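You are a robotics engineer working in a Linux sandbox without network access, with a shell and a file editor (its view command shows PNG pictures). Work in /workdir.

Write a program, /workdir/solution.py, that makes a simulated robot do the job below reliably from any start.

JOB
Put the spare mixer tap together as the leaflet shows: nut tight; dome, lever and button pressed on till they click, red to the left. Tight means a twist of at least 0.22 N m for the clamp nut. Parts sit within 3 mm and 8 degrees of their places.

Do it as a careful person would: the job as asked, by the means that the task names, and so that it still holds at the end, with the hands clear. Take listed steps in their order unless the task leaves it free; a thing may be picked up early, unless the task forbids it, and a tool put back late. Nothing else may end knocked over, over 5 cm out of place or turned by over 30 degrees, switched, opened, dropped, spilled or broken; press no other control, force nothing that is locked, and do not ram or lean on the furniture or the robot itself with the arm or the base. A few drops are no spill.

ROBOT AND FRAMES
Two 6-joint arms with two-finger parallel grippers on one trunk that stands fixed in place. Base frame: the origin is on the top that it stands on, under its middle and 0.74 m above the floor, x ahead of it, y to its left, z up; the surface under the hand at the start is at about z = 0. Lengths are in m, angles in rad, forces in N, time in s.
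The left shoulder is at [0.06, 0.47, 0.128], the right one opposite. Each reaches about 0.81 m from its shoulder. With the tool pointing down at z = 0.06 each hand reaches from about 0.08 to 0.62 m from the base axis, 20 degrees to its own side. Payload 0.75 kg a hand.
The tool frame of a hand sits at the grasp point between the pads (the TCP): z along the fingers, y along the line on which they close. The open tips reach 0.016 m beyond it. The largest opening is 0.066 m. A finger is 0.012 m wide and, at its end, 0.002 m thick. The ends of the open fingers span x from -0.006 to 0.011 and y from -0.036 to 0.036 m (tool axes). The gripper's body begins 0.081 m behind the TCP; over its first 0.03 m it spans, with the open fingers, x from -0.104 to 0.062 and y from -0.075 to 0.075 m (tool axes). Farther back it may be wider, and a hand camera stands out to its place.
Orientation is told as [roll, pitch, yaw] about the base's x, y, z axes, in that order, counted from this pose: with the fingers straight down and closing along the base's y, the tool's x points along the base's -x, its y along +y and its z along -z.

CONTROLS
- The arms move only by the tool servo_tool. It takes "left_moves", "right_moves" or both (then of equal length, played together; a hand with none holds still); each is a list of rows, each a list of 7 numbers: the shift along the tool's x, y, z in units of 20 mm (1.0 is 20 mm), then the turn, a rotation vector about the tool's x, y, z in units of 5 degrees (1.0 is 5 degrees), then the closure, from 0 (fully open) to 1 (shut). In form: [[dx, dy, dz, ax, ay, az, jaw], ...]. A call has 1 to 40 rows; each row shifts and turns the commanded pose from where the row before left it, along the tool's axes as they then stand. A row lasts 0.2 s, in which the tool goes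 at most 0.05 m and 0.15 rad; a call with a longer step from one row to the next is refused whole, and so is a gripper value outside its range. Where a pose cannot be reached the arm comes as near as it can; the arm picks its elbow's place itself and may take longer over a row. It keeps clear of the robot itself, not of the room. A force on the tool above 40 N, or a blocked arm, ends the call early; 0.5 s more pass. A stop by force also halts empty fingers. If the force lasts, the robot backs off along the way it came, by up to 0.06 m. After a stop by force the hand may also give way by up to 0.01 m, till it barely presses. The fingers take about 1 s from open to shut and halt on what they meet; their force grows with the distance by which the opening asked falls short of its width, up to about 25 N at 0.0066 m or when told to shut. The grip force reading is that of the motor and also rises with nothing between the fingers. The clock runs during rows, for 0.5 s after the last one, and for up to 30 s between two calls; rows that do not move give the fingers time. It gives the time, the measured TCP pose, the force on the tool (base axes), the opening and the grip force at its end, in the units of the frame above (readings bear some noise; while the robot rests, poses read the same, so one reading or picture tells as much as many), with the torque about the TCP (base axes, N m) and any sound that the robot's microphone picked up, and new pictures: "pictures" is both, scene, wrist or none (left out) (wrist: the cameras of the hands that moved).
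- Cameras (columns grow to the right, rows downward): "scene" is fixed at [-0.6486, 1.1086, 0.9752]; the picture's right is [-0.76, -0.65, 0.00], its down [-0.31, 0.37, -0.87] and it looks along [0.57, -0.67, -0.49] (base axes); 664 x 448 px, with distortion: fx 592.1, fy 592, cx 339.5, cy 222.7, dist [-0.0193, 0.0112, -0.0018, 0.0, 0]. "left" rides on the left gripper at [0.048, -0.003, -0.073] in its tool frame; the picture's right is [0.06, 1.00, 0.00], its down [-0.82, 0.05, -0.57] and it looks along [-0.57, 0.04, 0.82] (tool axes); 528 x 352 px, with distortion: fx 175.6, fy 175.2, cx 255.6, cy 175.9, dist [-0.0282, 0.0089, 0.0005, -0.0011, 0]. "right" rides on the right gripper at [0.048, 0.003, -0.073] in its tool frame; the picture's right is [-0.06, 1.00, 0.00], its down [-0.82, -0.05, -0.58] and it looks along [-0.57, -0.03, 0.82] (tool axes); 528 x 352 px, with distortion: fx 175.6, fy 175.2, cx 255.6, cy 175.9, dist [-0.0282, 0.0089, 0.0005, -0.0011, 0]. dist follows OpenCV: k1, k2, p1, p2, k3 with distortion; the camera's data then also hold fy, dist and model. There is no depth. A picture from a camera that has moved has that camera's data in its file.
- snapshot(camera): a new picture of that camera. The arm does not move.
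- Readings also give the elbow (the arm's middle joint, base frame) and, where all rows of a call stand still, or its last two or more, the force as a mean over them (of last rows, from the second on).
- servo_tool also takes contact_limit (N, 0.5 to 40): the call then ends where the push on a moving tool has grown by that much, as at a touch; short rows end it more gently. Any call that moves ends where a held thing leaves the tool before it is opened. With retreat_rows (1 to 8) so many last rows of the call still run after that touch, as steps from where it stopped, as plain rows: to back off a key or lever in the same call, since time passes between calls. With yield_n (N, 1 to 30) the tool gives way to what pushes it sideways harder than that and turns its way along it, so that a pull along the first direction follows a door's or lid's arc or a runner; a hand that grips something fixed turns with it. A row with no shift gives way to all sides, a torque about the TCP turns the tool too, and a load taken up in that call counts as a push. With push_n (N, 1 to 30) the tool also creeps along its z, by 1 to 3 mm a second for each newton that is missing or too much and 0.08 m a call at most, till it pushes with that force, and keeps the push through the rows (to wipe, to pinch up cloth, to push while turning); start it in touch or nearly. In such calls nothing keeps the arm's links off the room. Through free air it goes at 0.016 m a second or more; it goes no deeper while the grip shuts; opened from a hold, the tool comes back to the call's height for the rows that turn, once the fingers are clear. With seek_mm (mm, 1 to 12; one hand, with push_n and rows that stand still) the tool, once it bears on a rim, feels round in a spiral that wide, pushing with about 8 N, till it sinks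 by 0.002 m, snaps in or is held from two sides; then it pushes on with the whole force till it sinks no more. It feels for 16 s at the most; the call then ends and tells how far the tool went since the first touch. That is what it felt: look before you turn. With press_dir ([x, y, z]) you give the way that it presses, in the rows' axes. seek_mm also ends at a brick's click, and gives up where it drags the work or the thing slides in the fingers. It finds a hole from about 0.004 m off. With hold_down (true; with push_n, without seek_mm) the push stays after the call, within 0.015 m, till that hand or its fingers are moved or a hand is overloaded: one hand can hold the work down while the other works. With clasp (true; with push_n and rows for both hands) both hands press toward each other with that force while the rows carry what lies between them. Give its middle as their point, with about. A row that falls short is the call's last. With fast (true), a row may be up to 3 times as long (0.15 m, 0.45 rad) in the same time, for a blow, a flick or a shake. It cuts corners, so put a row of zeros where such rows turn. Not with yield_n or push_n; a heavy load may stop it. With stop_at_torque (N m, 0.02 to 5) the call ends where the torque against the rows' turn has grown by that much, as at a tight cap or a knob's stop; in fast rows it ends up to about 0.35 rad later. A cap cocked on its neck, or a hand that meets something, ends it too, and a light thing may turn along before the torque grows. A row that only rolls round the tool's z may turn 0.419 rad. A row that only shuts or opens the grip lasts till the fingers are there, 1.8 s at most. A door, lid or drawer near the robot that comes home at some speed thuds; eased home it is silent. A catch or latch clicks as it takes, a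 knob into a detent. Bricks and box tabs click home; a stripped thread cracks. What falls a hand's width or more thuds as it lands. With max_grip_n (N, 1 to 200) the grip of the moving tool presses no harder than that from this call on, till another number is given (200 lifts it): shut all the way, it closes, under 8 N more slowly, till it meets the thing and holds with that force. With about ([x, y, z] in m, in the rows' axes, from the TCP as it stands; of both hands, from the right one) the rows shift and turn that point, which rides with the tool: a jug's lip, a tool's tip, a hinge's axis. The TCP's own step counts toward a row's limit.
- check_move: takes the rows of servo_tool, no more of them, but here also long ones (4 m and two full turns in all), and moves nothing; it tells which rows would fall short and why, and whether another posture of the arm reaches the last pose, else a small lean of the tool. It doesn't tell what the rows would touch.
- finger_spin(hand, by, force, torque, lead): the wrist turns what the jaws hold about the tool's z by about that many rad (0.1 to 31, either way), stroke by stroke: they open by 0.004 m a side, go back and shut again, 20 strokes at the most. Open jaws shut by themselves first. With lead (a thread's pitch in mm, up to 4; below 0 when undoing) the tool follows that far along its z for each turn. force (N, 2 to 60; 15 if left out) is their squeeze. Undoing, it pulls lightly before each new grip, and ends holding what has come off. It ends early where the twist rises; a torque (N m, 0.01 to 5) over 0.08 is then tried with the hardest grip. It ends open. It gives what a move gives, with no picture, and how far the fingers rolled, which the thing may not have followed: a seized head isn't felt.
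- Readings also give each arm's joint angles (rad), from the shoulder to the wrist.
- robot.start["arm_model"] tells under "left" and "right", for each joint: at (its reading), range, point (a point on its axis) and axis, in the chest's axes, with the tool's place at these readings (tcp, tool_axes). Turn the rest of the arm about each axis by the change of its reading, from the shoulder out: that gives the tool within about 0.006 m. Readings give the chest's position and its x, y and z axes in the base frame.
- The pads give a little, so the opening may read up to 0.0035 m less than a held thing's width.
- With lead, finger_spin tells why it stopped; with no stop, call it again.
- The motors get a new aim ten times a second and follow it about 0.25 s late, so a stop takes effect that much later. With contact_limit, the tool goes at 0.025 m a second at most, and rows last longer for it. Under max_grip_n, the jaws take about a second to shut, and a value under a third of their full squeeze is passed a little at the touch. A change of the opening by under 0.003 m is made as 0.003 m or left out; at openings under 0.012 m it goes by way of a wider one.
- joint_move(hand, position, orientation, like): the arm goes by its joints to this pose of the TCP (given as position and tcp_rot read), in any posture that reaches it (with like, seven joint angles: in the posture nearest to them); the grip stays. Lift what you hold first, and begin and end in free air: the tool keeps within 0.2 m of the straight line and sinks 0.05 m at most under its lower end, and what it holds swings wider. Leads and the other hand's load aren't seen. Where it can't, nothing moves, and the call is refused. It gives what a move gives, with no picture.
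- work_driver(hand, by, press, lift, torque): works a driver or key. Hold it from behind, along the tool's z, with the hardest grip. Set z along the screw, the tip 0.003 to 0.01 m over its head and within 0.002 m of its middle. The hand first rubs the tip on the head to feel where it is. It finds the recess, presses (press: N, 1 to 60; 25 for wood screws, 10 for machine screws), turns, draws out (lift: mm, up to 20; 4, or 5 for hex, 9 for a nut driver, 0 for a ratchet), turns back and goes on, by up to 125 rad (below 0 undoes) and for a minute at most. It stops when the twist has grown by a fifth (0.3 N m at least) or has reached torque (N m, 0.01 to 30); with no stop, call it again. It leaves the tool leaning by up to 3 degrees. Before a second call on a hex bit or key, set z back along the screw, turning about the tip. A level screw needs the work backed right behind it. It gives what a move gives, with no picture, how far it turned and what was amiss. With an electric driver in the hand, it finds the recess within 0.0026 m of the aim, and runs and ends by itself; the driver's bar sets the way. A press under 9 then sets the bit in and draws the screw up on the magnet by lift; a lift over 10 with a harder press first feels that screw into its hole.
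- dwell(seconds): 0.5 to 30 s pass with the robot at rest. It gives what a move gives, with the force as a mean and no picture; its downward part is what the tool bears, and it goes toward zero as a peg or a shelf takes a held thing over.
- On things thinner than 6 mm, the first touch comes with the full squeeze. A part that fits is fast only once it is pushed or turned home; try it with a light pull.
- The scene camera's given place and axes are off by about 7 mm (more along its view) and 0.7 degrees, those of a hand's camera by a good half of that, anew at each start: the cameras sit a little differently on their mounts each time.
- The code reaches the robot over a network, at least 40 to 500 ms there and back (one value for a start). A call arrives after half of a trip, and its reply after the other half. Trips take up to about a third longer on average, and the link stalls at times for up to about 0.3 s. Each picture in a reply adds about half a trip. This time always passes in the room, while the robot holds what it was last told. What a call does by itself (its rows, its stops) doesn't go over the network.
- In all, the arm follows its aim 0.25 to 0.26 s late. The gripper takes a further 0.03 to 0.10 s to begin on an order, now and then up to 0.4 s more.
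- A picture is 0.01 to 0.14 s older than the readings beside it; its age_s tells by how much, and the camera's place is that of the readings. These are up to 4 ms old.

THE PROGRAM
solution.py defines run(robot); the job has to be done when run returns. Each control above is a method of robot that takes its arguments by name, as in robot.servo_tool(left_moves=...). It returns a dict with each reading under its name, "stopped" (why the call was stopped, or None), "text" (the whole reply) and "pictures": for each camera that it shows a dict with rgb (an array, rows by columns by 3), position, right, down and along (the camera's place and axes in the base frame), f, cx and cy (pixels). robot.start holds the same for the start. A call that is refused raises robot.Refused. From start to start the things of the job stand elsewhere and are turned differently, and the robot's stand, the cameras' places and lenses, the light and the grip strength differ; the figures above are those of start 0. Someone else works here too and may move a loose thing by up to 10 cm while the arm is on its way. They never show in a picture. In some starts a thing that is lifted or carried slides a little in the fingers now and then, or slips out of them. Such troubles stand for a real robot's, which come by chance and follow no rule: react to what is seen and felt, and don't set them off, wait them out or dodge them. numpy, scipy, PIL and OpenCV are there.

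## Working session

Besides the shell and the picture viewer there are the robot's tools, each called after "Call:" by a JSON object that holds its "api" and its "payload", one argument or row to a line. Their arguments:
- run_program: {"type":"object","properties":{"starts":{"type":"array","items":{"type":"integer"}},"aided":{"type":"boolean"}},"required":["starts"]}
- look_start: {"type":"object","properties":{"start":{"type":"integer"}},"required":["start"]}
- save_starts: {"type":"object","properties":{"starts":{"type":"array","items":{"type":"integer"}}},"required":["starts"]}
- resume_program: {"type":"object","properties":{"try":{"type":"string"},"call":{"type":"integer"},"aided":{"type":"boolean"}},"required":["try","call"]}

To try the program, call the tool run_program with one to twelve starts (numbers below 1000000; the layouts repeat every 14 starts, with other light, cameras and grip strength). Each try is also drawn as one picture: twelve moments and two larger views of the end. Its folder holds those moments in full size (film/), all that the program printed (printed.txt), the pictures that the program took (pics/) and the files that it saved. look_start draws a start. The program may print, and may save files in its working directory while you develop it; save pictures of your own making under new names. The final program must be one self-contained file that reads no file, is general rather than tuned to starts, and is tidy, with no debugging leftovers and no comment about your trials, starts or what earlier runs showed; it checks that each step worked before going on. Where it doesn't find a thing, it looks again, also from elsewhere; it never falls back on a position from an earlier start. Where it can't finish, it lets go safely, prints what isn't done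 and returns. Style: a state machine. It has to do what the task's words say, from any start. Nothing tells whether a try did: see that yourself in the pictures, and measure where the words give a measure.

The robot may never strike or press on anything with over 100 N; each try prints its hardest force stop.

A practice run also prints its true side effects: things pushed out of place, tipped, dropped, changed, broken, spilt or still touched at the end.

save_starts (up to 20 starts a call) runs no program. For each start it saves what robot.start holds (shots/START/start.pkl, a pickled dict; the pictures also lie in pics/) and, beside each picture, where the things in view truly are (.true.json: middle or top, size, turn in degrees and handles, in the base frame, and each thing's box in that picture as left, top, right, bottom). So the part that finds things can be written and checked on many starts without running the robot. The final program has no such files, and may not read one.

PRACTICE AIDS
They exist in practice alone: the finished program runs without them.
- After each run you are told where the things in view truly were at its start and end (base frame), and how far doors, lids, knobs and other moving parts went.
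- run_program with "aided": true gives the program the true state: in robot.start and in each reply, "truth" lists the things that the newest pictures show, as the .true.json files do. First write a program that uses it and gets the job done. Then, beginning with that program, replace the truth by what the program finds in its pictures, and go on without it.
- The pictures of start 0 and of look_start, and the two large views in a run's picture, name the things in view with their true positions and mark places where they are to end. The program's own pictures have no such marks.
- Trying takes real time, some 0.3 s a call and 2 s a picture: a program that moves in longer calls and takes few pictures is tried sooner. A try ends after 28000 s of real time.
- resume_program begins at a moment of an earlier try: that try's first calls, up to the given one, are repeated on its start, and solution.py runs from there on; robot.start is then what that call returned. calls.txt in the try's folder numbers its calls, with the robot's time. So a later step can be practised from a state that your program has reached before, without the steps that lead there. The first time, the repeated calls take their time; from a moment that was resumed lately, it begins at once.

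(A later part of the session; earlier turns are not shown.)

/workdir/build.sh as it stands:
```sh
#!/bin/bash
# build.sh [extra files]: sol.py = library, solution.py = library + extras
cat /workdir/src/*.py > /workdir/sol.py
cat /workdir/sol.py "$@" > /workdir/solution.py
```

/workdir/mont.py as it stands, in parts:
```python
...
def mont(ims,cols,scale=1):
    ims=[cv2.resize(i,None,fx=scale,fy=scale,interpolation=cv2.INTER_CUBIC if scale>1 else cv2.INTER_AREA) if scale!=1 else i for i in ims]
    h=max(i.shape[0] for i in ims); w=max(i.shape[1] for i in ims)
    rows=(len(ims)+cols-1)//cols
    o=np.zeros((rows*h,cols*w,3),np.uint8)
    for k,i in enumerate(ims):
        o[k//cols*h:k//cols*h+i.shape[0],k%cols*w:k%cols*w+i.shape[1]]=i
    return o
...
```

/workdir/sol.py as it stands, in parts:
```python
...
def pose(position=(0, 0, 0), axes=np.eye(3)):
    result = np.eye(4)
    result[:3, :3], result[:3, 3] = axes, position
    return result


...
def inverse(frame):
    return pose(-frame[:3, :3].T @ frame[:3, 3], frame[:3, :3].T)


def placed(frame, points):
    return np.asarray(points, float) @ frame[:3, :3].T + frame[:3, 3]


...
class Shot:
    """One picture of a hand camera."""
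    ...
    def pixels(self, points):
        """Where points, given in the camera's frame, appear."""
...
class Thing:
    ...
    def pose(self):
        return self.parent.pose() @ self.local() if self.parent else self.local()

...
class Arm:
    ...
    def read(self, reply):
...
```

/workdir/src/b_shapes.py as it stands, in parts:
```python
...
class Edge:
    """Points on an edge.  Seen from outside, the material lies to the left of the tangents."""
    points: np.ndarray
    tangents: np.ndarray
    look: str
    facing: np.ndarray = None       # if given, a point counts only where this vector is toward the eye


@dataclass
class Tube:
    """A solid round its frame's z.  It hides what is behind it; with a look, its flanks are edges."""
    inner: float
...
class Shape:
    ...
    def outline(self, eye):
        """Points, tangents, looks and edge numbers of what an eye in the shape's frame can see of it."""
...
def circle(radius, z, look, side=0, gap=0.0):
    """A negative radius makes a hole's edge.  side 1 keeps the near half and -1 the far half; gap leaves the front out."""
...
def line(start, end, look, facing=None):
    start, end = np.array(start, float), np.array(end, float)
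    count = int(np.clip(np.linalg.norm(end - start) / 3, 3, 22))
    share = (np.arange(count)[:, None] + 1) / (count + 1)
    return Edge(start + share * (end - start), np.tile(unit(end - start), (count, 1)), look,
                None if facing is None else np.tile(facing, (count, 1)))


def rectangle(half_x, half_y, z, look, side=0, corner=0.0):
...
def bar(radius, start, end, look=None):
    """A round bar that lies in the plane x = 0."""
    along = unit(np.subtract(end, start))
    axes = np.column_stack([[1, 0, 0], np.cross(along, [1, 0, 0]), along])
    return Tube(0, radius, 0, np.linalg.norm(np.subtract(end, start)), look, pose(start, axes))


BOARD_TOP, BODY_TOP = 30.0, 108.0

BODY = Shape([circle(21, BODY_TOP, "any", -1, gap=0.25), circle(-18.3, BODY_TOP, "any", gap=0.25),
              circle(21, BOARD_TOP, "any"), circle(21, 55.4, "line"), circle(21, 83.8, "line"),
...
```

```bash
cd /workdir && cat x1.py x2.py ba2.py t1.py; ls runs; ls start0/pics shots/0 shots/0/pics; cat shots/0/pics/000_scene.true.json | head -150
```

```text
def run(robot):
    robot=Log(robot)
    try: run2(robot)
    finally: robot.save()
def run2(robot):
    B=Belief(); H={s:Hand(robot,s,B) for s in ('left','right')}; things=truth_things(B,robot.start['truth']); T={t.name:t for t in things}
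    def look(h,shot=None):
        shot=shot or h.shot()
        return [track(t,shot,things) for t in things if t.name in('green tray','yellow tray','tap body')]
    for s,h in H.items():
        shot=Shot(h,robot.start['pictures'][s]); calibrate(shot); look(h,shot)
    def go(h,g,**k):
        h.move(g,**k); print(len(robot.log)-1,h.side[0],'err',difference(h.pose(),g)*DEG,'sense',h.sense.astype(int),'lead',h.lead*1e3,'play',h.play*1e3)
    park={'left':pose((230,300,230),tool_axes(-.6,0)),'right':pose((230,-300,230),tool_axes(.6,0))}
    go(H['right'],park['right'])
    for s,names in (('left',['base seal','bearing ring','swivel spout','index button']),('right',['chrome plinth','clamp nut','chrome dome','tap cartridge','tap lever'])):
        h=H[s]
        for n in names:
            c=T[n].pose()[:3,3]; top=T[n].shape.tubes and max(t.top for t in T[n].shape.tubes if t.frame[1,3]==0)
            for k,(dy,lean) in enumerate(((-2.4,.35),(-1.2,0.),(0,-.3),(0,.4),(1.2,.2),(2.4,0.))):
                yaw=h.outward(c)+dy
                g=pose((c[0],c[1],max(c[2]+top+35,92)),tool_axes(yaw,lean)); g[:3,3]-=heading(yaw)*(25*lean)
                if h.posture(g) is None: print('no',n,k); continue
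                if k==0: go(h,raised(g,40))
                go(h,g); print('  look',look(h))
        # fine moves over the body
        c=T['tap body'].pose()[:3,3]; R=tool_axes(h.outward(c),.35); rng=np.random.default_rng(1)
        go(h,pose((c[0],c[1]+h.sign*100,180),R))
        for rep in range(3):
            for z in (175,150,140,135,135,135):
                go(h,pose((c[0],c[1],z),R)@pose(np.r_[rng.normal(size=2)*.7,0]),pace=30 if z>145 else 4)
            print('  look',look(h))
        go(h,pose((c[0],c[1],180),R)); go(h,park[s])
def run(robot):
    robot=Log(robot)
    try: run2(robot)
    finally: robot.save()
def run2(robot):
    B=Belief(); h=Hand(robot,'left',B); rng=np.random.default_rng(1)
    def go(g,**k):
        h.move(g,**k); e=difference(h.pose(),g); r=rotation(UP*-h.outward(g[:3,3])); print(len(robot.log)-1,g[2,3].round(),'err rad,tan,z',r@e[:3],r@e[3:]*57.3,'lag',h.lag*1e3)
    for c,zs in (((340,0),(210,175,165,160,158,156,154,150,140)),((250,180),(120,60,40,34,30,30)),((390,-10),(205,175,165,160,158,156,154,150)),((200,370),(120,60,40,34,30,30)),((290,0),(210,175,165,160,158,156,154,150))):
        R=tool_axes(h.outward(np.r_[c,0]),.35); go(pose((*c,205),R)); d=np.zeros(2)
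        for i,z in enumerate(zs):
            if i in (2,3): d=rng.normal(size=2)*.7
            go(pose((*(c+d),z),R),pace=30 if i<2 else 5)
        go(pose((*c,200),R))
# bundle adjustment of edge offsets over runs with things at rest
import sys
from sol import *
exec(open('dev.py').read())
import scipy.sparse as sp
runs=[]
for run in sys.argv[1:]:
    L=load_log(run); st=L[0][2]; B=Belief(); arms={s:Arm(st,s,B) for s in ('left','right')}; things=truth_things(B,st['truth'],.3)
    for s in arms: calibrate(Shot(arms[s],st['pictures'][s]))
    m0,P0=B.mean.copy(),B.cov.copy(); views=[]
    for rep in range(2):
      views=[]
      for i,(n,k,r,note) in enumerate(L):
        for s in arms: arms[s].read(r)
        for s,p in (r.get('pictures') or {}).items():
            if s=='scene' or (run.endswith('004_start0') and (7<=i<60 or 109<=i<162)): continue
            a=arms[s]; shot=Shot(a,p); c0=a.camera()
            for t in things:
                if t.name.split()[-1] in('tray','body','button','ring','nut'): track(t,shot,things)
            views.append([a,shot,(a.joints,a.loads,a.opening),B.mean[a.wander].copy(),i]); shot.free
    runs.append((B,things,m0,P0,views,run))
names={id(v):k for k,v in list(globals().items()) if isinstance(v,Shape)}
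E={}; X=np.zeros(400); FS=0
def cols(shape,o):
    """edge parameter columns: (index, px per mm) twice"""
    idx=np.zeros(len(o.number),int); D=np.zeros((len(idx),2)); ne=len(shape.edges); fl=[t for t in shape.tubes if t.look]
    for e in np.unique(o.number):
        m=o.number==e; t=o.tangents[m]; key=(names[id(shape)],int(e))
        if e>=ne:
            tube=fl[min((e-ne)//2,len(fl)-1)]; key=(key[0],'flank%d'%((e-ne)//2)); loc=placed(inverse(tube.frame),o.points[m])*[1,1,0]; n1=unit(loc)@tube.frame[:3,:3].T; n2=0*n1
        elif abs(t[0,2])>.9: n1=0*t+[1,0,0]; n2=0*t+[0,1,0]
        else: n1=unit(np.cross(t,UP)); n2=np.cross(n1,t)
        if key[0]=='TRAY': key=('TRAY','far' if e<4 else 'near')
        idx[m]=E.setdefault(key,2*len(E)); D[m]=np.c_[(o.motion[m,:3]*n1).sum(1),(o.motion[m,:3]*n2).sum(1)]
    return idx,D
for width in (2.5,2,1.5,1.2,1,1,1):
    nv=sum(len(r[4]) for r in runs); N=401+160*len(runs)+6*nv; H=np.zeros((N,N)); b=np.zeros(N); v0=401+160*len(runs); stat={}
    for ri,(B,things,m0,P0,views,run) in enumerate(runs):
        o0=401+160*ri; P=P0.copy()
        for a in {v[0] for v in views}: P[a.wander]=0; P[:,a.wander]=0
        W=np.linalg.inv(P+np.eye(160)*1e-12); 
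        for v in views:
            a,shot,(a.joints,a.loads,a.opening),B.mean[a.wander],i=v; c=a.camera()
            for t in things:
                d=np.linalg.norm(t.pose()[:3,3]-c[:3,3])
                if d>(400 if t.name.split()[-1] in('tray','body') else 230): continue
                o=Outline(t,shot,things)
                if len(o.spots)<8: continue
                idx,D=cols(t.shape,o); fcol=((o.spots-shot.middle)*o.inward).sum(1); pred=D[:,0]*X[idx]+D[:,1]*X[idx+1]+fcol*FS
                off,g=nearest_peaks(shot.profiles(o.spots,o.inward,o.looks,8),pred,width); r=off-pred; w=g**2/(g**2+25)/(1+(r/(.55*width))**2)**2/.45**2
                for e in np.unique(o.number):
                    m=o.number==e; w[m]/=1+w[m].sum()*.15**2; stat.setdefault(idx[m][0],[]).append(np.c_[r[m],g[m]])
                A=o.motion@o.jacobian; Aw=A[:,a.wander].copy(); A[:,a.wander]=0; n=len(r); G=np.zeros((n,401)); G[np.arange(n),idx]=D[:,0]; G[np.arange(n),idx+1]=D[:,1]; G[:,400]=fcol
                J=np.c_[G,A,Aw]; I=np.r_[0:401,o0:o0+160,v0:v0+6]; nz=np.abs(J).sum(0)>0; J=J[:,nz]; I=I[nz]; H[np.ix_(I,I)]+=J.T@(J*w[:,None]); b[I]+=J.T@(w*r)
            pw=1/(Arm.WANDER*.8)**2; H[v0:v0+6,v0:v0+6]+=np.diag(pw); b[v0:v0+6]-=pw*v[3]; v0+=6; B.mean[a.wander]=0
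        for a in {v[0] for v in views}: m0[a.wander]=0
        H[o0:o0+160,o0:o0+160]+=W; b[o0:o0+160]-=W@(B.mean-m0)
    H[:400,:400]+=np.eye(400)/3**2; b[:400]-=X/3**2; H[400,400]+=1/.01**2
    sc=1/np.sqrt(np.diag(H)); C=np.linalg.inv(H*sc*sc[:,None])*sc*sc[:,None]; d=C@b; X+=d[:400]; FS+=d[400]; v0=401+160*len(runs)
    for ri,(B,things,m0,P0,views,run) in enumerate(runs):
        B.mean+=d[401+160*ri:561+160*ri]
        for v in views: v[3]=v[3]+d[v0:v0+6]; v0+=6
print('focal',FS,np.sqrt(C[400,400]))
for k,i in sorted(E.items(),key=lambda kv:(kv[0][0],str(kv[0][1]))):
    s=np.vstack(stat.get(i,[np.zeros((1,2))])); print(k,len(s),'out,up',X[i:i+2],'+-',np.sqrt(np.diag(C)[i:i+2]),'hit %.2f'%np.mean((np.abs(s[:,0])<.8)&(s[:,1]>3)),'med %.2f g %.0f'%(np.median(np.abs(s[:,0])),np.median(s[:,1])))
for B,things,m0,P0,views,run in runs:
    print(run,'wander',np.std([v[3] for v in views],0)*[1,1,1,1e3,1e3,1e3]); print({t.name:B.mean[t.slot][[0,1,2]].round(1).tolist() for t in things})
    for a in {v[0] for v in views}: print(a.side,*[B.mean[s]*1e3 for s in (a.offset,a.sag)],B.mean[a.stand]*[1,1,1,1e3,1e3,1e3],B.mean[a.mounting]-m0[a.mounting])
B,things,m0,P0,views,run=runs[0]; out=[]
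for v in views:
    a,s,(a.joints,a.loads,a.opening),B.mean[a.wander],i=v; out.append((i,s.rgb,s.focal*(1+FS),s.middle,s.distortion,s.free,a.camera())); cv2.imwrite(f'v/t_{i}.png',draw(s,things,3))
pickle.dump((out,{t.name:t.pose() for t in things}),open('v/views.pkl','wb'))
import sys,pickle,time
from sol import *
from mont import mont
np.set_printoptions(precision=2,suppress=True,linewidth=200)
SH={'tap body':BODY,'base seal':SEAL,'chrome plinth':PLINTH,'bearing ring':RING,'swivel spout':SPOUT,'tap cartridge':CARTRIDGE,'clamp nut':NUT,'chrome dome':DOME,'tap lever':LEVER,'index button':BUTTON,'green tray':TRAY,'yellow tray':TRAY}
OFF={'swivel spout':62.5,'tap lever':32.5,'tap cartridge':1.5}
def truth_pose(t):
    return pose((t['centre'][0]*1e3,t['centre'][1]*1e3,t['foot_top_z'][0]*1e3))@turned(np.radians(t['yaw']))@pose((0,OFF.get(t['name'],0),0))
def draw(shot,things,k=2):
    im=cv2.resize(shot.rgb[...,::-1],None,fx=k,fy=k,interpolation=cv2.INTER_CUBIC)
    for t in things:
        for u in Outline(t,shot,things).spots: cv2.circle(im,(int((u[0]+.5)*k*16),int((u[1]+.5)*k*16)),12,(255,0,255),-1,cv2.LINE_AA,4)
    return im
if __name__=='__main__':
    L=pickle.load(open(sys.argv[1]+'/log.pkl','rb')); st=L[0][2]
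    B=Belief(); arms={s:Arm(st,s,B) for s in ('left','right')}; things=[]
    order=['green tray','yellow tray','tap body']
    for t in sorted(st['truth'],key=lambda t:order.index(t['name']) if t['name'] in order else 9):
        if t['name'] in SH and 'yaw' in t:
            th=Thing(B,t['name'],SH[t['name']]); th.put(truth_pose(t),doubt(.4 if t['name'] not in OFF else 1,.1,.001,.006)); things.append(th)
    for s in arms: print(s,calibrate(Shot(arms[s],st['pictures'][s])),B.mean[arms[s].mounting]*[1,1,1,1e3,1e3,1e3])
    ims={}; acc={}
    for i,(n,k,r,note) in enumerate(L):
        for s in arms: arms[s].read(r)
        for s,p in (r.get('pictures') or {}).items():
            if s=='scene': continue
            t0=time.time(); shot=Shot(arms[s],p); out=[]; c0=arms[s].camera()
            for t in things:
                d=np.linalg.norm(t.pose()[:3,3]-c0[:3,3])
                if d>(450 if t.name in order else 260): continue
                q=track(t,shot,things,.45 if t.name.split()[-1] in('tray','body','seal','ring') else .6)
                if q is not None: out.append(f'{t.name.split()[-1]} {q:.2f}')
            print(i,s[0],difference(arms[s].camera(),c0)*[1,1,1,57,57,57],' '.join(out),f'{time.time()-t0:.2f}s')
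            cv2.imwrite(f'v/t_{i}{s[0]}.png',draw(shot,things,3))
            for t in things:
                o=Outline(t,shot,things)
                if len(o.spots)>10 and np.linalg.norm(t.pose()[:3,3]-c0[:3,3])<260:
                    off,g=nearest_peaks(shot.profiles(o.spots,o.inward,o.looks,6),0*o.spots[:,0],2.5)
                    for e in np.unique(o.number):
                        m=(o.number==e)&(g>4); P=o.points[m]
                        acc.setdefault((t.name,e),[]).append(np.c_[(o.motion[m,:2]*unit(P[:,:2])).sum(1),o.motion[m,2],off[m]])
    for (n,e),v in acc.items():
        v=np.vstack(v); x=np.zeros(2)
        if len(v)<5: continue
        for sc in (3,2,1,1,.6,.6):
            r=v[:,2]-v[:,:2]@x; w=1/(1+(r/sc)**2); H=v[:,:2].T@(v[:,:2]*w[:,None])+np.eye(2)*.05; x=np.linalg.solve(H,v[:,:2].T@(w*v[:,2]))
        print(n,e,len(v),'dr,dz',x,'+-',np.sqrt(np.diag(np.linalg.inv(H)))*.5,'med',np.median(np.abs(r)).round(2))
002_start0
003_start0
004_start0
005_start1
007_start0
008_start0
009_start0
010_start0
011_start0
012_start0
shots/0:
pics
start.pkl

shots/0/pics:
000_left.json
000_left.png
000_left.true.json
000_right.json
000_right.png
000_right.true.json
000_scene.json
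000_scene.png
000_scene.true.json

start0/pics:
000_left.json
000_left.png
000_right.json
000_right.png
000_scene.json
000_scene.png
{"time_s": 0.0, "things": [{"name": "tap body", "centre": [0.352, -0.004, 0.054], "size": [0.18, 0.14, 0.108], "yaw": -153.0, "tilt": 0, "foot_top_z": [0.0, 0.108], "box": [284, 232, 354, 282]}, {"name": "base seal", "centre": [0.241, 0.176, 0.014], "size": [0.054, 0.054, 0.004], "yaw": -89.0, "tilt": 0, "foot_top_z": [0.012, 0.016], "box": [297, 298, 317, 312]}, {"name": "chrome plinth", "centre": [0.249, -0.229, 0.009], "size": [0.054, 0.054, 0.01], "yaw": -91.0, "tilt": 0, "foot_top_z": [0.004, 0.014], "box": [383, 240, 401, 252]}, {"name": "bearing ring", "centre": [0.329, 0.177, 0.015], "size": [0.051, 0.051, 0.005], "yaw": -89.0, "tilt": 0, "foot_top_z": [0.012, 0.017], "box": [284, 287, 293, 299]}, {"name": "swivel spout", "centre": [0.36, 0.266, 0.033], "size": [0.053, 0.178, 0.058], "yaw": -89.0, "tilt": 0, "foot_top_z": [0.004, 0.062], "box": [225, 280, 264, 305]}, {"name": "bearing ring", "centre": [0.417, 0.179, 0.015], "size": [0.051, 0.051, 0.005], "yaw": -89.0, "tilt": 0, "foot_top_z": [0.012, 0.017], "box": [251, 275, 264, 287]}, {"name": "tap cartridge", "centre": [0.422, -0.32, 0.036], "size": [0.035, 0.038, 0.064], "yaw": -91.0, "tilt": 0, "foot_top_z": [0.004, 0.068], "box": [360, 203, 371, 222]}, {"name": "clamp nut", "centre": [0.337, -0.23, 0.012], "size": [0.053, 0.053, 0.016], "yaw": -91.0, "tilt": 0, "foot_top_z": [0.004, 0.02], "box": [362, 230, 378, 242]}, {"name": "chrome dome", "centre": [0.425, -0.232, 0.015], "size": [0.056, 0.056, 0.022], "yaw": -91.0, "tilt": 0, "foot_top_z": [0.004, 0.026], "box": [340, 220, 358, 233]}, {"name": "tap lever", "centre": [0.288, -0.318, 0.018], "size": [0.044, 0.109, 0.028],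 "yaw": -91.0, "tilt": 0, "foot_top_z": [0.004, 0.032], "box": [383, 221, 413, 233]}, {"name": "index button", "centre": [0.2, 0.373, 0.006], "size": [0.024, 0.024, 0.011], "yaw": -87.0, "tilt": 0, "foot_top_z": [0.0, 0.011]}, {"name": "green tray", "centre": [0.328, 0.221, 0.013], "size": [0.2, 0.28, 0.026], "yaw": -89.0, "tilt": 0, "foot_top_z": [0.0, 0.026], "box": [211, 269, 333, 337]}, {"name": "yellow tray", "centre": [0.336, -0.274, 0.006], "size": [0.2, 0.28, 0.012], "yaw": -91.0, "tilt": 0, "foot_top_z": [0.0, 0.012], "box": [328, 210, 429, 260]}, {"name": "tap leaflet", "centre": [0.607, 0.014, 0.133], "size": [0.42, 0.193, 0.265], "yaw": -90.0, "tilt": 0, "foot_top_z": [0.0, 0.265], "box": [182, 145, 322, 279]}]}
```

View /workdir/start0/pics/000_scene.png

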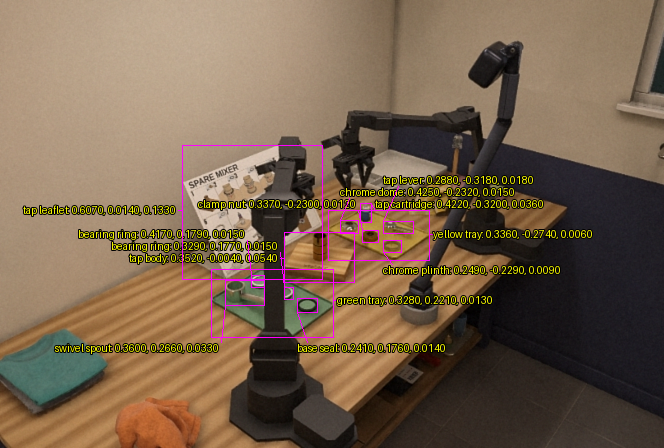

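```bash
cd /workdir && ls v | head -150; ls runs/008_start0 runs/008_start0/pics | head -100; cat mont.py crop.py
```

```text
a.png
b.png
t_0.png
t_0l.png
t_0r.png
t_10.png
t_101.png
t_101l.png
t_103.png
t_105.png
t_105r.png
t_107.png
t_109r.png
t_111.png
t_113.png
t_113r.png
t_115.png
t_117.png
t_117r.png
t_119.png
t_11l.png
t_12.png
t_121.png
t_121r.png
t_125.png
t_125r.png
t_127.png
t_129.png
t_129r.png
t_131.png
t_133.png
t_133r.png
t_135.png
t_137r.png
t_139.png
t_14.png
t_141.png
t_141r.png
t_143.png
t_145.png
t_145r.png
t_147.png
t_149.png
t_149r.png
t_153r.png
t_157.png
t_157r.png
t_15l.png
t_161r.png
t_164.png
t_166r.png
t_169r.png
t_171.png
t_172r.png
t_175r.png
t_178r.png
t_18.png
t_181r.png
t_185r.png
t_188r.png
t_191r.png
t_194r.png
t_197r.png
t_19l.png
t_20.png
t_200r.png
t_203r.png
t_206r.png
t_22.png
t_23l.png
t_24.png
t_26.png
t_27l.png
t_28.png
t_31l.png
t_32.png
t_34.png
t_35l.png
t_36.png
t_38.png
t_39l.png
t_3l.png
t_4.png
t_40.png
t_42.png
t_43l.png
t_46.png
t_47l.png
t_48.png
t_50.png
t_51l.png
t_52.png
t_54.png
t_55l.png
t_56.png
t_59l.png
t_6.png
t_64.png
t_64l.png
t_67l.png
t_70l.png
t_71.png
t_73l.png
t_76l.png
t_78.png
t_79l.png
t_7l.png
t_8.png
t_83.png
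t_83l.png
t_85.png
t_86l.png
t_87.png
t_89.png
t_89l.png
t_91.png
t_92l.png
t_93.png
t_95l.png
t_97.png
t_98l.png
t_99.png
views.pkl
runs/008_start0:
calls.txt
film
film.png
log.pkl
pics
printed.txt
solution.py

runs/008_start0/pics:
000_left.json
000_left.png
000_right.json
000_right.png
000_scene.json
000_scene.png
005_left.json
005_left.png
008_left.json
008_left.png
010_left.json
010_left.png
013_left.json
013_left.png
015_left.json
015_left.png
018_left.json
018_left.png
023_left.json
023_left.png
026_left.json
026_left.png
028_left.json
028_left.png
031_left.json
031_left.png
034_left.json
034_left.png
036_left.json
036_left.png
041_left.json
041_left.png
044_left.json
044_left.png
046_left.json
046_left.png
049_left.json
049_left.png
052_left.json
052_left.png
054_left.json
054_left.png
059_left.json
059_left.png
062_left.json
062_left.png
064_left.json
064_left.png
067_left.json
067_left.png
069_left.json
069_left.png
072_left.json
072_left.png
081_left.json
081_left.png
089_left.json
089_left.png
097_left.json
097_left.png
103_right.json
103_right.png
106_right.json
106_right.png
108_right.json
108_right.png
110_right.json
110_right.png
113_right.json
113_right.png
115_right.json
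115_right.png
120_right.json
120_right.png
122_right.json
122_right.png
125_right.json
125_right.png
127_right.json
127_right.png
129_right.json
129_right.png
132_right.json
132_right.png
137_right.json
137_right.png
139_right.json
139_right.png
141_right.json
141_right.png
import sys,cv2,numpy as np
def mont(ims,cols,scale=1):
    ims=[cv2.resize(i,None,fx=scale,fy=scale,interpolation=cv2.INTER_CUBIC if scale>1 else cv2.INTER_AREA) if scale!=1 else i for i in ims]
    h=max(i.shape[0] for i in ims); w=max(i.shape[1] for i in ims)
    rows=(len(ims)+cols-1)//cols
    o=np.zeros((rows*h,cols*w,3),np.uint8)
    for k,i in enumerate(ims):
        o[k//cols*h:k//cols*h+i.shape[0],k%cols*w:k%cols*w+i.shape[1]]=i
    return o
if __name__=='__main__':
    out,cols,scale=sys.argv[1],int(sys.argv[2]),float(sys.argv[3])
    cv2.imwrite(out,mont([cv2.imread(f) for f in sys.argv[4:]],cols,scale))
import sys,cv2,numpy as np
from mont import mont
# usage: out cols scale file:x0,y0,w,h ...
out,cols,scale=sys.argv[1],int(sys.argv[2]),float(sys.argv[3]); ims=[]
for a in sys.argv[4:]:
    f,b=a.split(':'); x,y,w,h=map(int,b.split(',')); ims.append(cv2.imread(f)[y:y+h,x:x+w])
cv2.imwrite(out,mont(ims,cols,scale))
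```

```bash
cd /workdir && P=runs/008_start0/pics; python3 mont.py v/a.png 3 1 $P/{005,008,010,023,026,028,041,044,046,059,062,064}_left.png; ls $P/*right.png | tr '\n' ' '; python3 mont.py v/b.png 3 1 $(ls $P/*right.png | sed -n '2~2p' | head -15)
```

```text
runs/008_start0/pics/000_right.png runs/008_start0/pics/103_right.png runs/008_start0/pics/106_right.png runs/008_start0/pics/108_right.png runs/008_start0/pics/110_right.png runs/008_start0/pics/113_right.png runs/008_start0/pics/115_right.png runs/008_start0/pics/120_right.png runs/008_start0/pics/122_right.png runs/008_start0/pics/125_right.png runs/008_start0/pics/127_right.png runs/008_start0/pics/129_right.png runs/008_start0/pics/132_right.png runs/008_start0/pics/137_right.png runs/008_start0/pics/139_right.png runs/008_start0/pics/141_right.png runs/008_start0/pics/143_right.png runs/008_start0/pics/146_right.png runs/008_start0/pics/148_right.png runs/008_start0/pics/153_right.png runs/008_start0/pics/155_right.png runs/008_start0/pics/157_right.png runs/008_start0/pics/160_right.png runs/008_start0/pics/162_right.png runs/008_start0/pics/164_right.png runs/008_start0/pics/169_right.png runs/008_start0/pics/171_right.png runs/008_start0/pics/173_right.png runs/008_start0/pics/175_right.png runs/008_start0/pics/178_right.png runs/008_start0/pics/180_right.png runs/008_start0/pics/189_right.png runs/008_start0/pics/196_right.png runs/008_start0/pics/204_right.png 
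```

View /workdir/v/a.png

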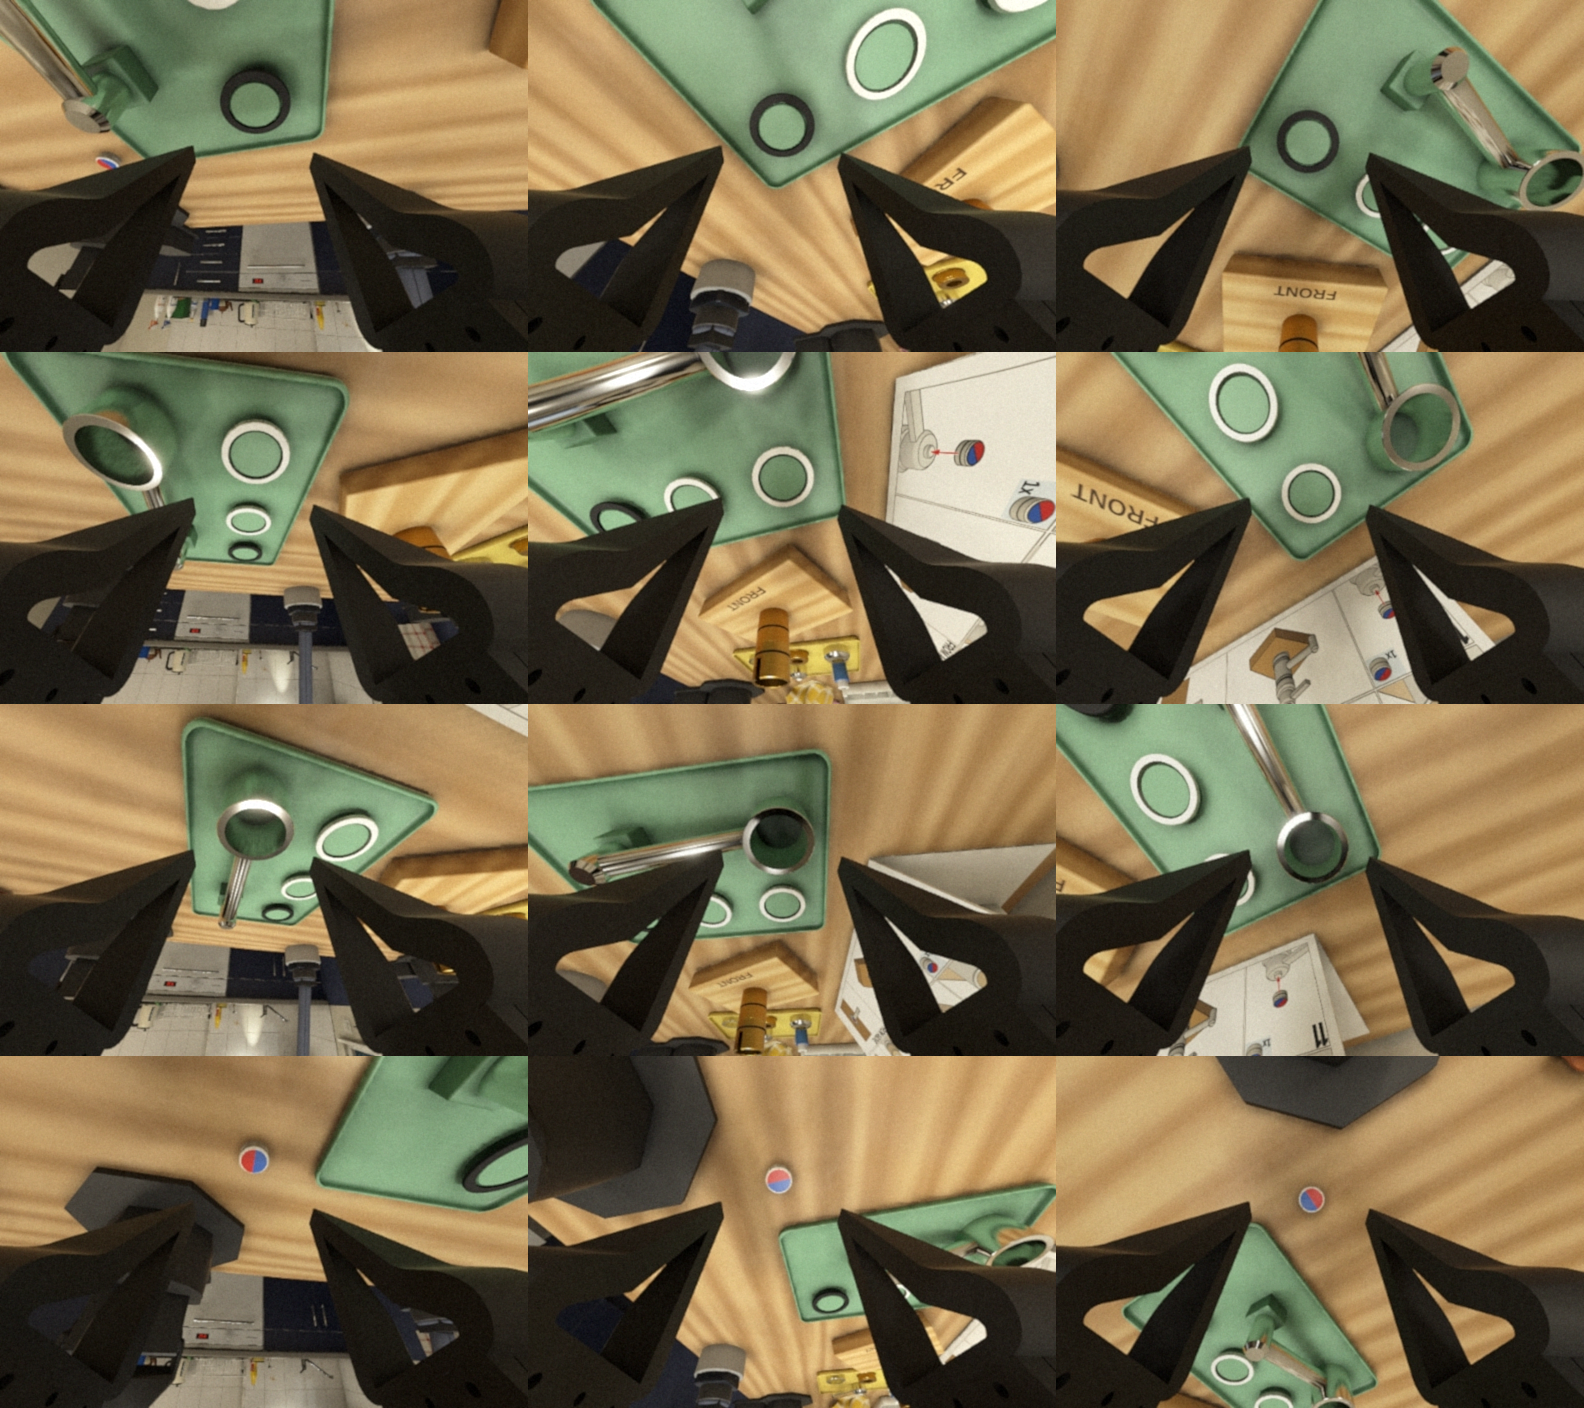

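View /workdir/v/b.png

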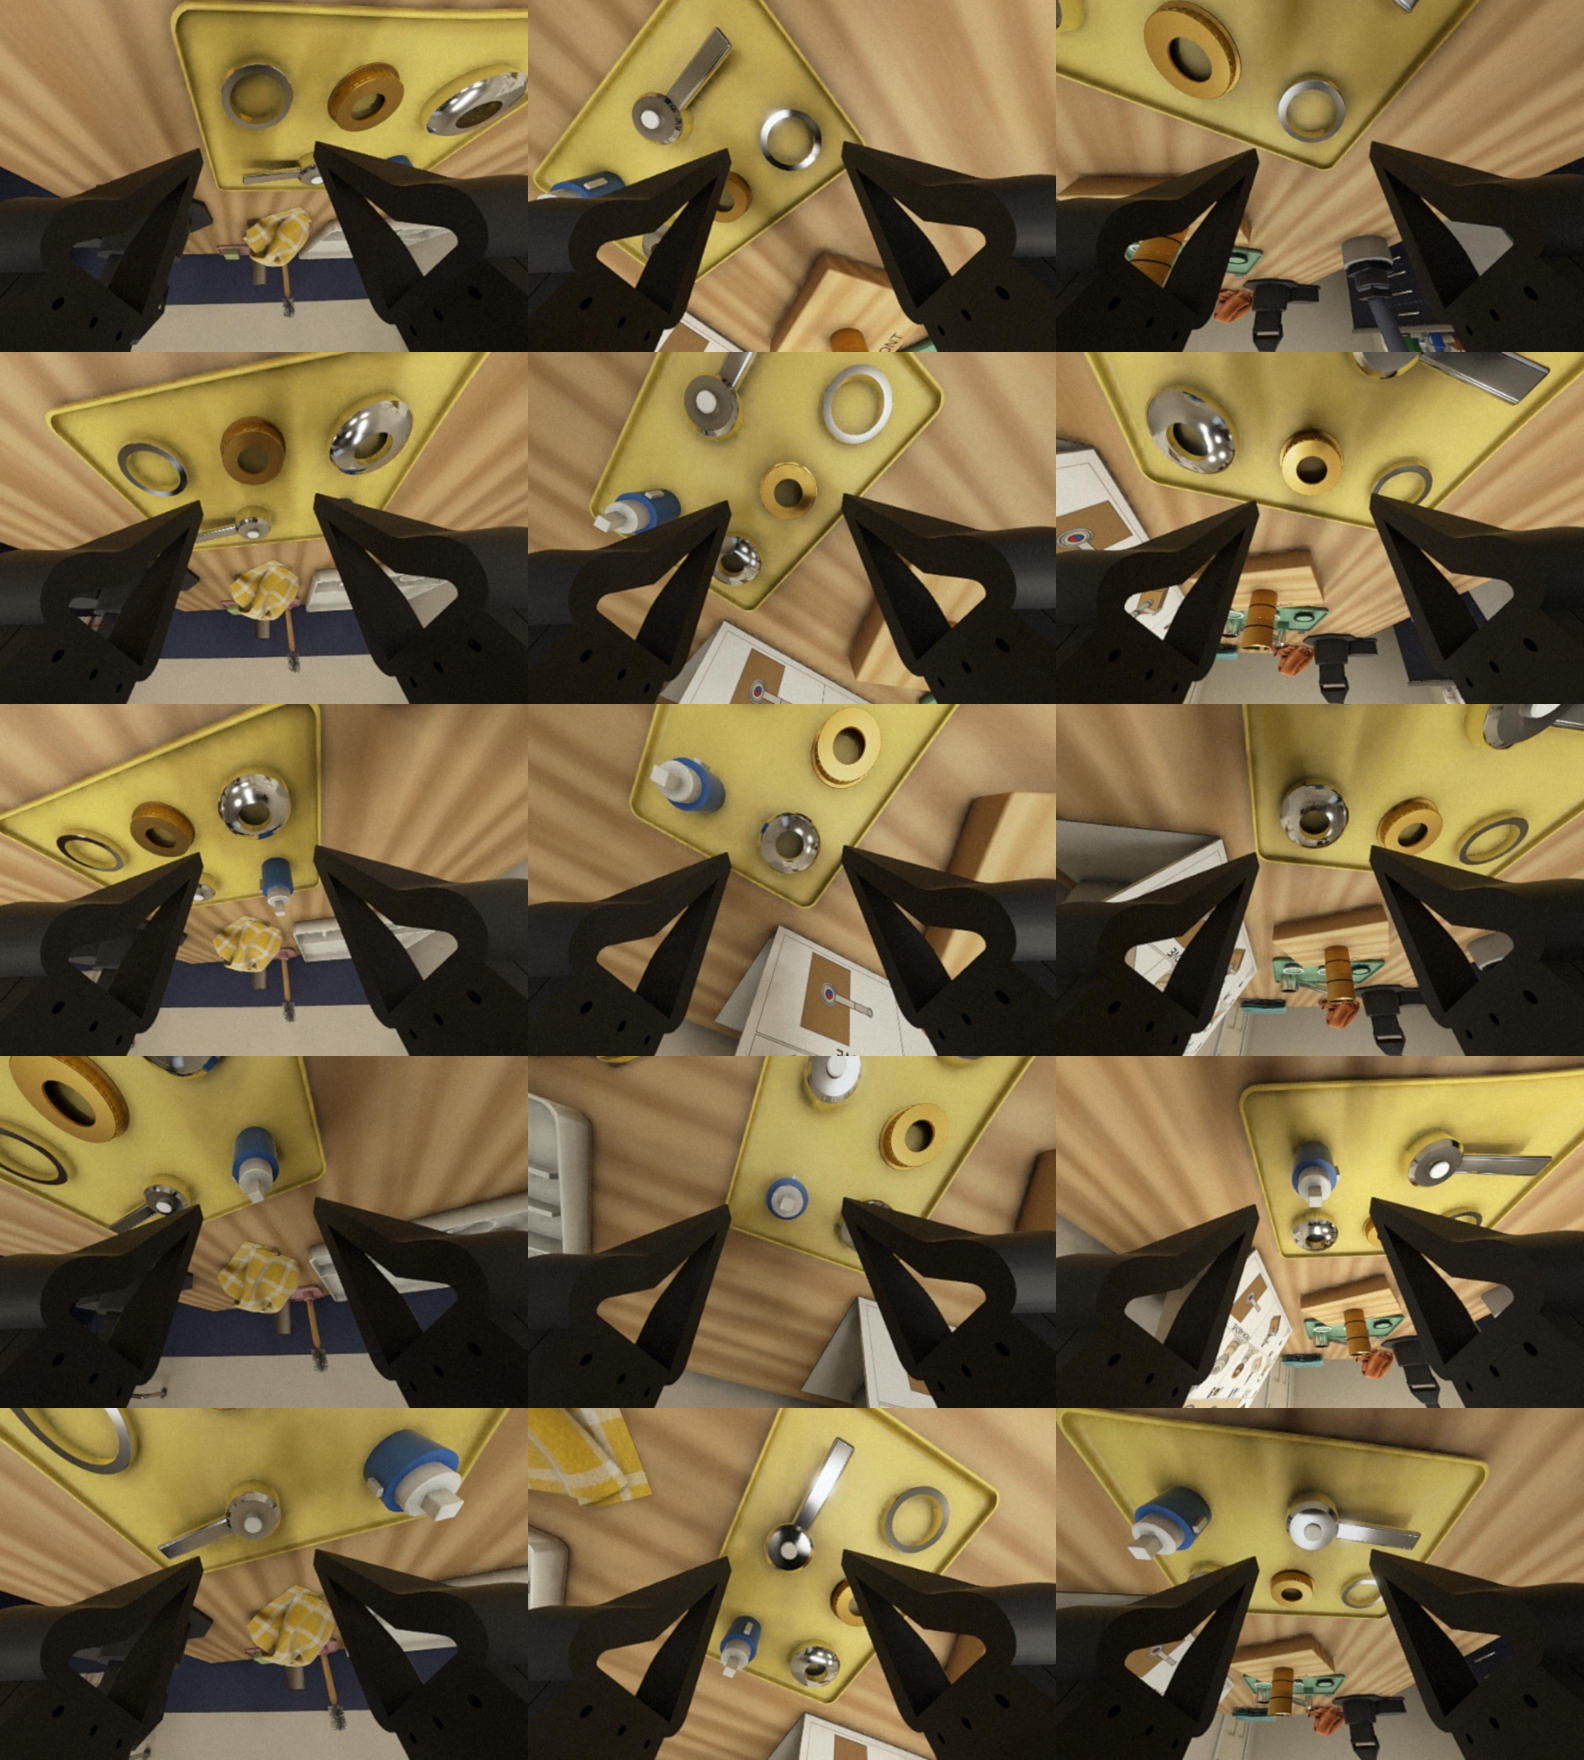

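```bash
cd /workdir && python3 - <<'E'
s=open('src/b_shapes.py').read()
i=s.index('BODY = Shape(')
s=s[:i]+'''BODY = Shape([circle(20.8, 106.3, "any", -1, gap=0.25), circle(-18.05, BODY_TOP, "any", gap=0.25),
              circle(20.7, 31.2, "any"), circle(20.6, 55.5, "line"), circle(20.6, 83.6, "line"),
              line([3.5, -20.5, 88], [3.5, -20.5, 106], "any"), line([-3.5, -20.5, 88], [-3.5, -20.5, 106], "any"),
              *rectangle(89.7, 69.7, BOARD_TOP, "any")],
             [Tube(18.05, 20.7, BOARD_TOP, 106.5, "any")])
TRAY = Shape(rectangle(99.2, 139.2, 11, "hue", -1, 15) + rectangle(96.9, 136.9, 1.5, "hue", 1, 15))
SEAL = Shape([circle(27.6, 4, "dark", -1), circle(27.6, 0, "dark", 1), circle(-21.2, 4, "dark", 1)], [Tube(21.2, 27.5, 0, 4)])
PLINTH = Shape([circle(27.6, 10, "any"), circle(-21.4, 10, "any")], [Tube(21.5, 27.5, 0, 10)])
RING = Shape([circle(26.4, 4.8, "light"), circle(-21.2, 4.8, "light")], [Tube(21.3, 26.3, 0, 4.8)])
SPOUT = Shape([circle(26.4, 40, "any"), circle(-21.1, 40, "any"), circle(26.4, 0, "any", 1),
               circle(11, 58, "any").moved(pose((0, -140, 0)))],
              [Tube(21.1, 26.4, 0, 40, "any"), bar(8.5, (0, -28, 28), (0, -128, 44), "any"),
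               Tube(0, 11, 22, 58, frame=pose((0, -140, 0)))])
CARTRIDGE = Shape([circle(17.4, 37, "blue"), circle(17.2, 1, "blue", 1), circle(12, 50, "light"),
                   circle(-12, 37, "blue", 1), *rectangle(4.4, 4.4, 64, "light")],
                  [Tube(0, 17.2, 0, 37, "blue"), Tube(0, 12, 37, 50), Tube(0, 4.4, 50, 64)])
NUT = Shape([circle(24.1, 16, "any", -1), circle(-12.4, 16, "any"), circle(27.2, 0, "any", 1)],
            [Tube(12.5, 24, 0, 16), Tube(12.5, 27, 0, 3)])
DOME = Shape([circle(-12.5, 22, "any"), circle(28.2, 14, "any")], [Tube(12.7, 28, 0, 14), Tube(12.7, 18, 14, 21)])
LEVER = Shape([circle(7.1, 27.5, "light"), circle(21.4, 18.3, "any", gap=0.5), circle(18, 23, "any"),
               line([7, -85, 24], [7, -25, 16], "any"), line([-7, -25, 16], [-7, -85, 24], "any")],
              [Tube(0, 21.4, 0, 18.3), Tube(0, 18, 18.3, 23), Tube(0, 7, 23, 27.5)])
BUTTON = Shape([circle(9.75, 11, "dark"), circle(12.05, 10, "light", -1), line([0, 9, 11], [0, -9, 11], "blue")],
               [Tube(0, 12, 0, 10)])


'''
s=s.replace('''is toward the eye

''','''is toward the eye

    def moved(self, frame):
        return Edge(placed(frame, self.points), self.tangents @ frame[:3, :3].T, self.look)

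''')
open('src/b_shapes.py','w').write(s)
E
./build.sh; cat > ov.py <<'E'
# overlay of a shape on the BA views: ov.py SHAPE name halfsize centre_y views...
import sys,pickle
from sol import *
from mont import mont
views,poses=pickle.load(open('v/views.pkl','rb')); V={v[0]:v for v in views}
class H:
    def __init__(s,c): s.c=c
    def camera(s): return s.c
def mk(v):
    s=Shot.__new__(Shot); _,s.rgb,s.focal,s.middle,s.distortion,s.free,c=v; s.hand=H(c); s.image=cv2.GaussianBlur(s.rgb.astype(np.float32),(0,0),.7); l=np.log(s.image+12); s.hue=150*(l-l.mean(2,keepdims=True)); return s
def over(shape,name,half,cy,ids,k=4,out='v/a.png',cols=3,plain=False):
    ims=[]
    for i in ids:
        s=mk(V[i]); T=inverse(s.hand.c)@poses[name]; p=shape.outline(inverse(T)[:3,3])[0]; u=s.pixels(placed(T,p)); c=s.pixels(placed(T,[0,cy,25])).astype(int)
        im=cv2.resize(s.rgb[...,::-1],None,fx=k,fy=k,interpolation=cv2.INTER_CUBIC)
        if not plain:
          for q in u: cv2.circle(im,(int((q[0]+.5)*k*16),int((q[1]+.5)*k*16)),20,(255,0,255),-1,cv2.LINE_AA,4)
        ims.append(cv2.getRectSubPix(im,(2*half*k,2*half*k),(float(c[0]*k),float(c[1]*k))))
    cv2.imwrite(out,mont(ims,cols))
if __name__=='__main__':
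    over(globals()[sys.argv[1]],sys.argv[2],int(sys.argv[3]),float(sys.argv[4]),list(map(int,sys.argv[5:])))
E
python3 -c "
from ov import *
print(list(V))
over(SPOUT,'swivel spout',125,-60,[8,32,34,38,40,42],2)
over(LEVER,'tap lever',70,-30,[85,139,141,143,145,149],4,'v/b.png')
"
```

```text
[0, 4, 6, 8, 10, 12, 14, 18, 20, 22, 24, 26, 28, 32, 34, 36, 38, 40, 42, 46, 48, 50, 52, 54, 56, 64, 71, 78, 83, 85, 87, 89, 91, 93, 97, 99, 101, 103, 105, 107, 111, 113, 115, 117, 119, 121, 125, 127, 129, 131, 133, 135, 139, 141, 143, 145, 147, 149, 157, 164, 171]
```

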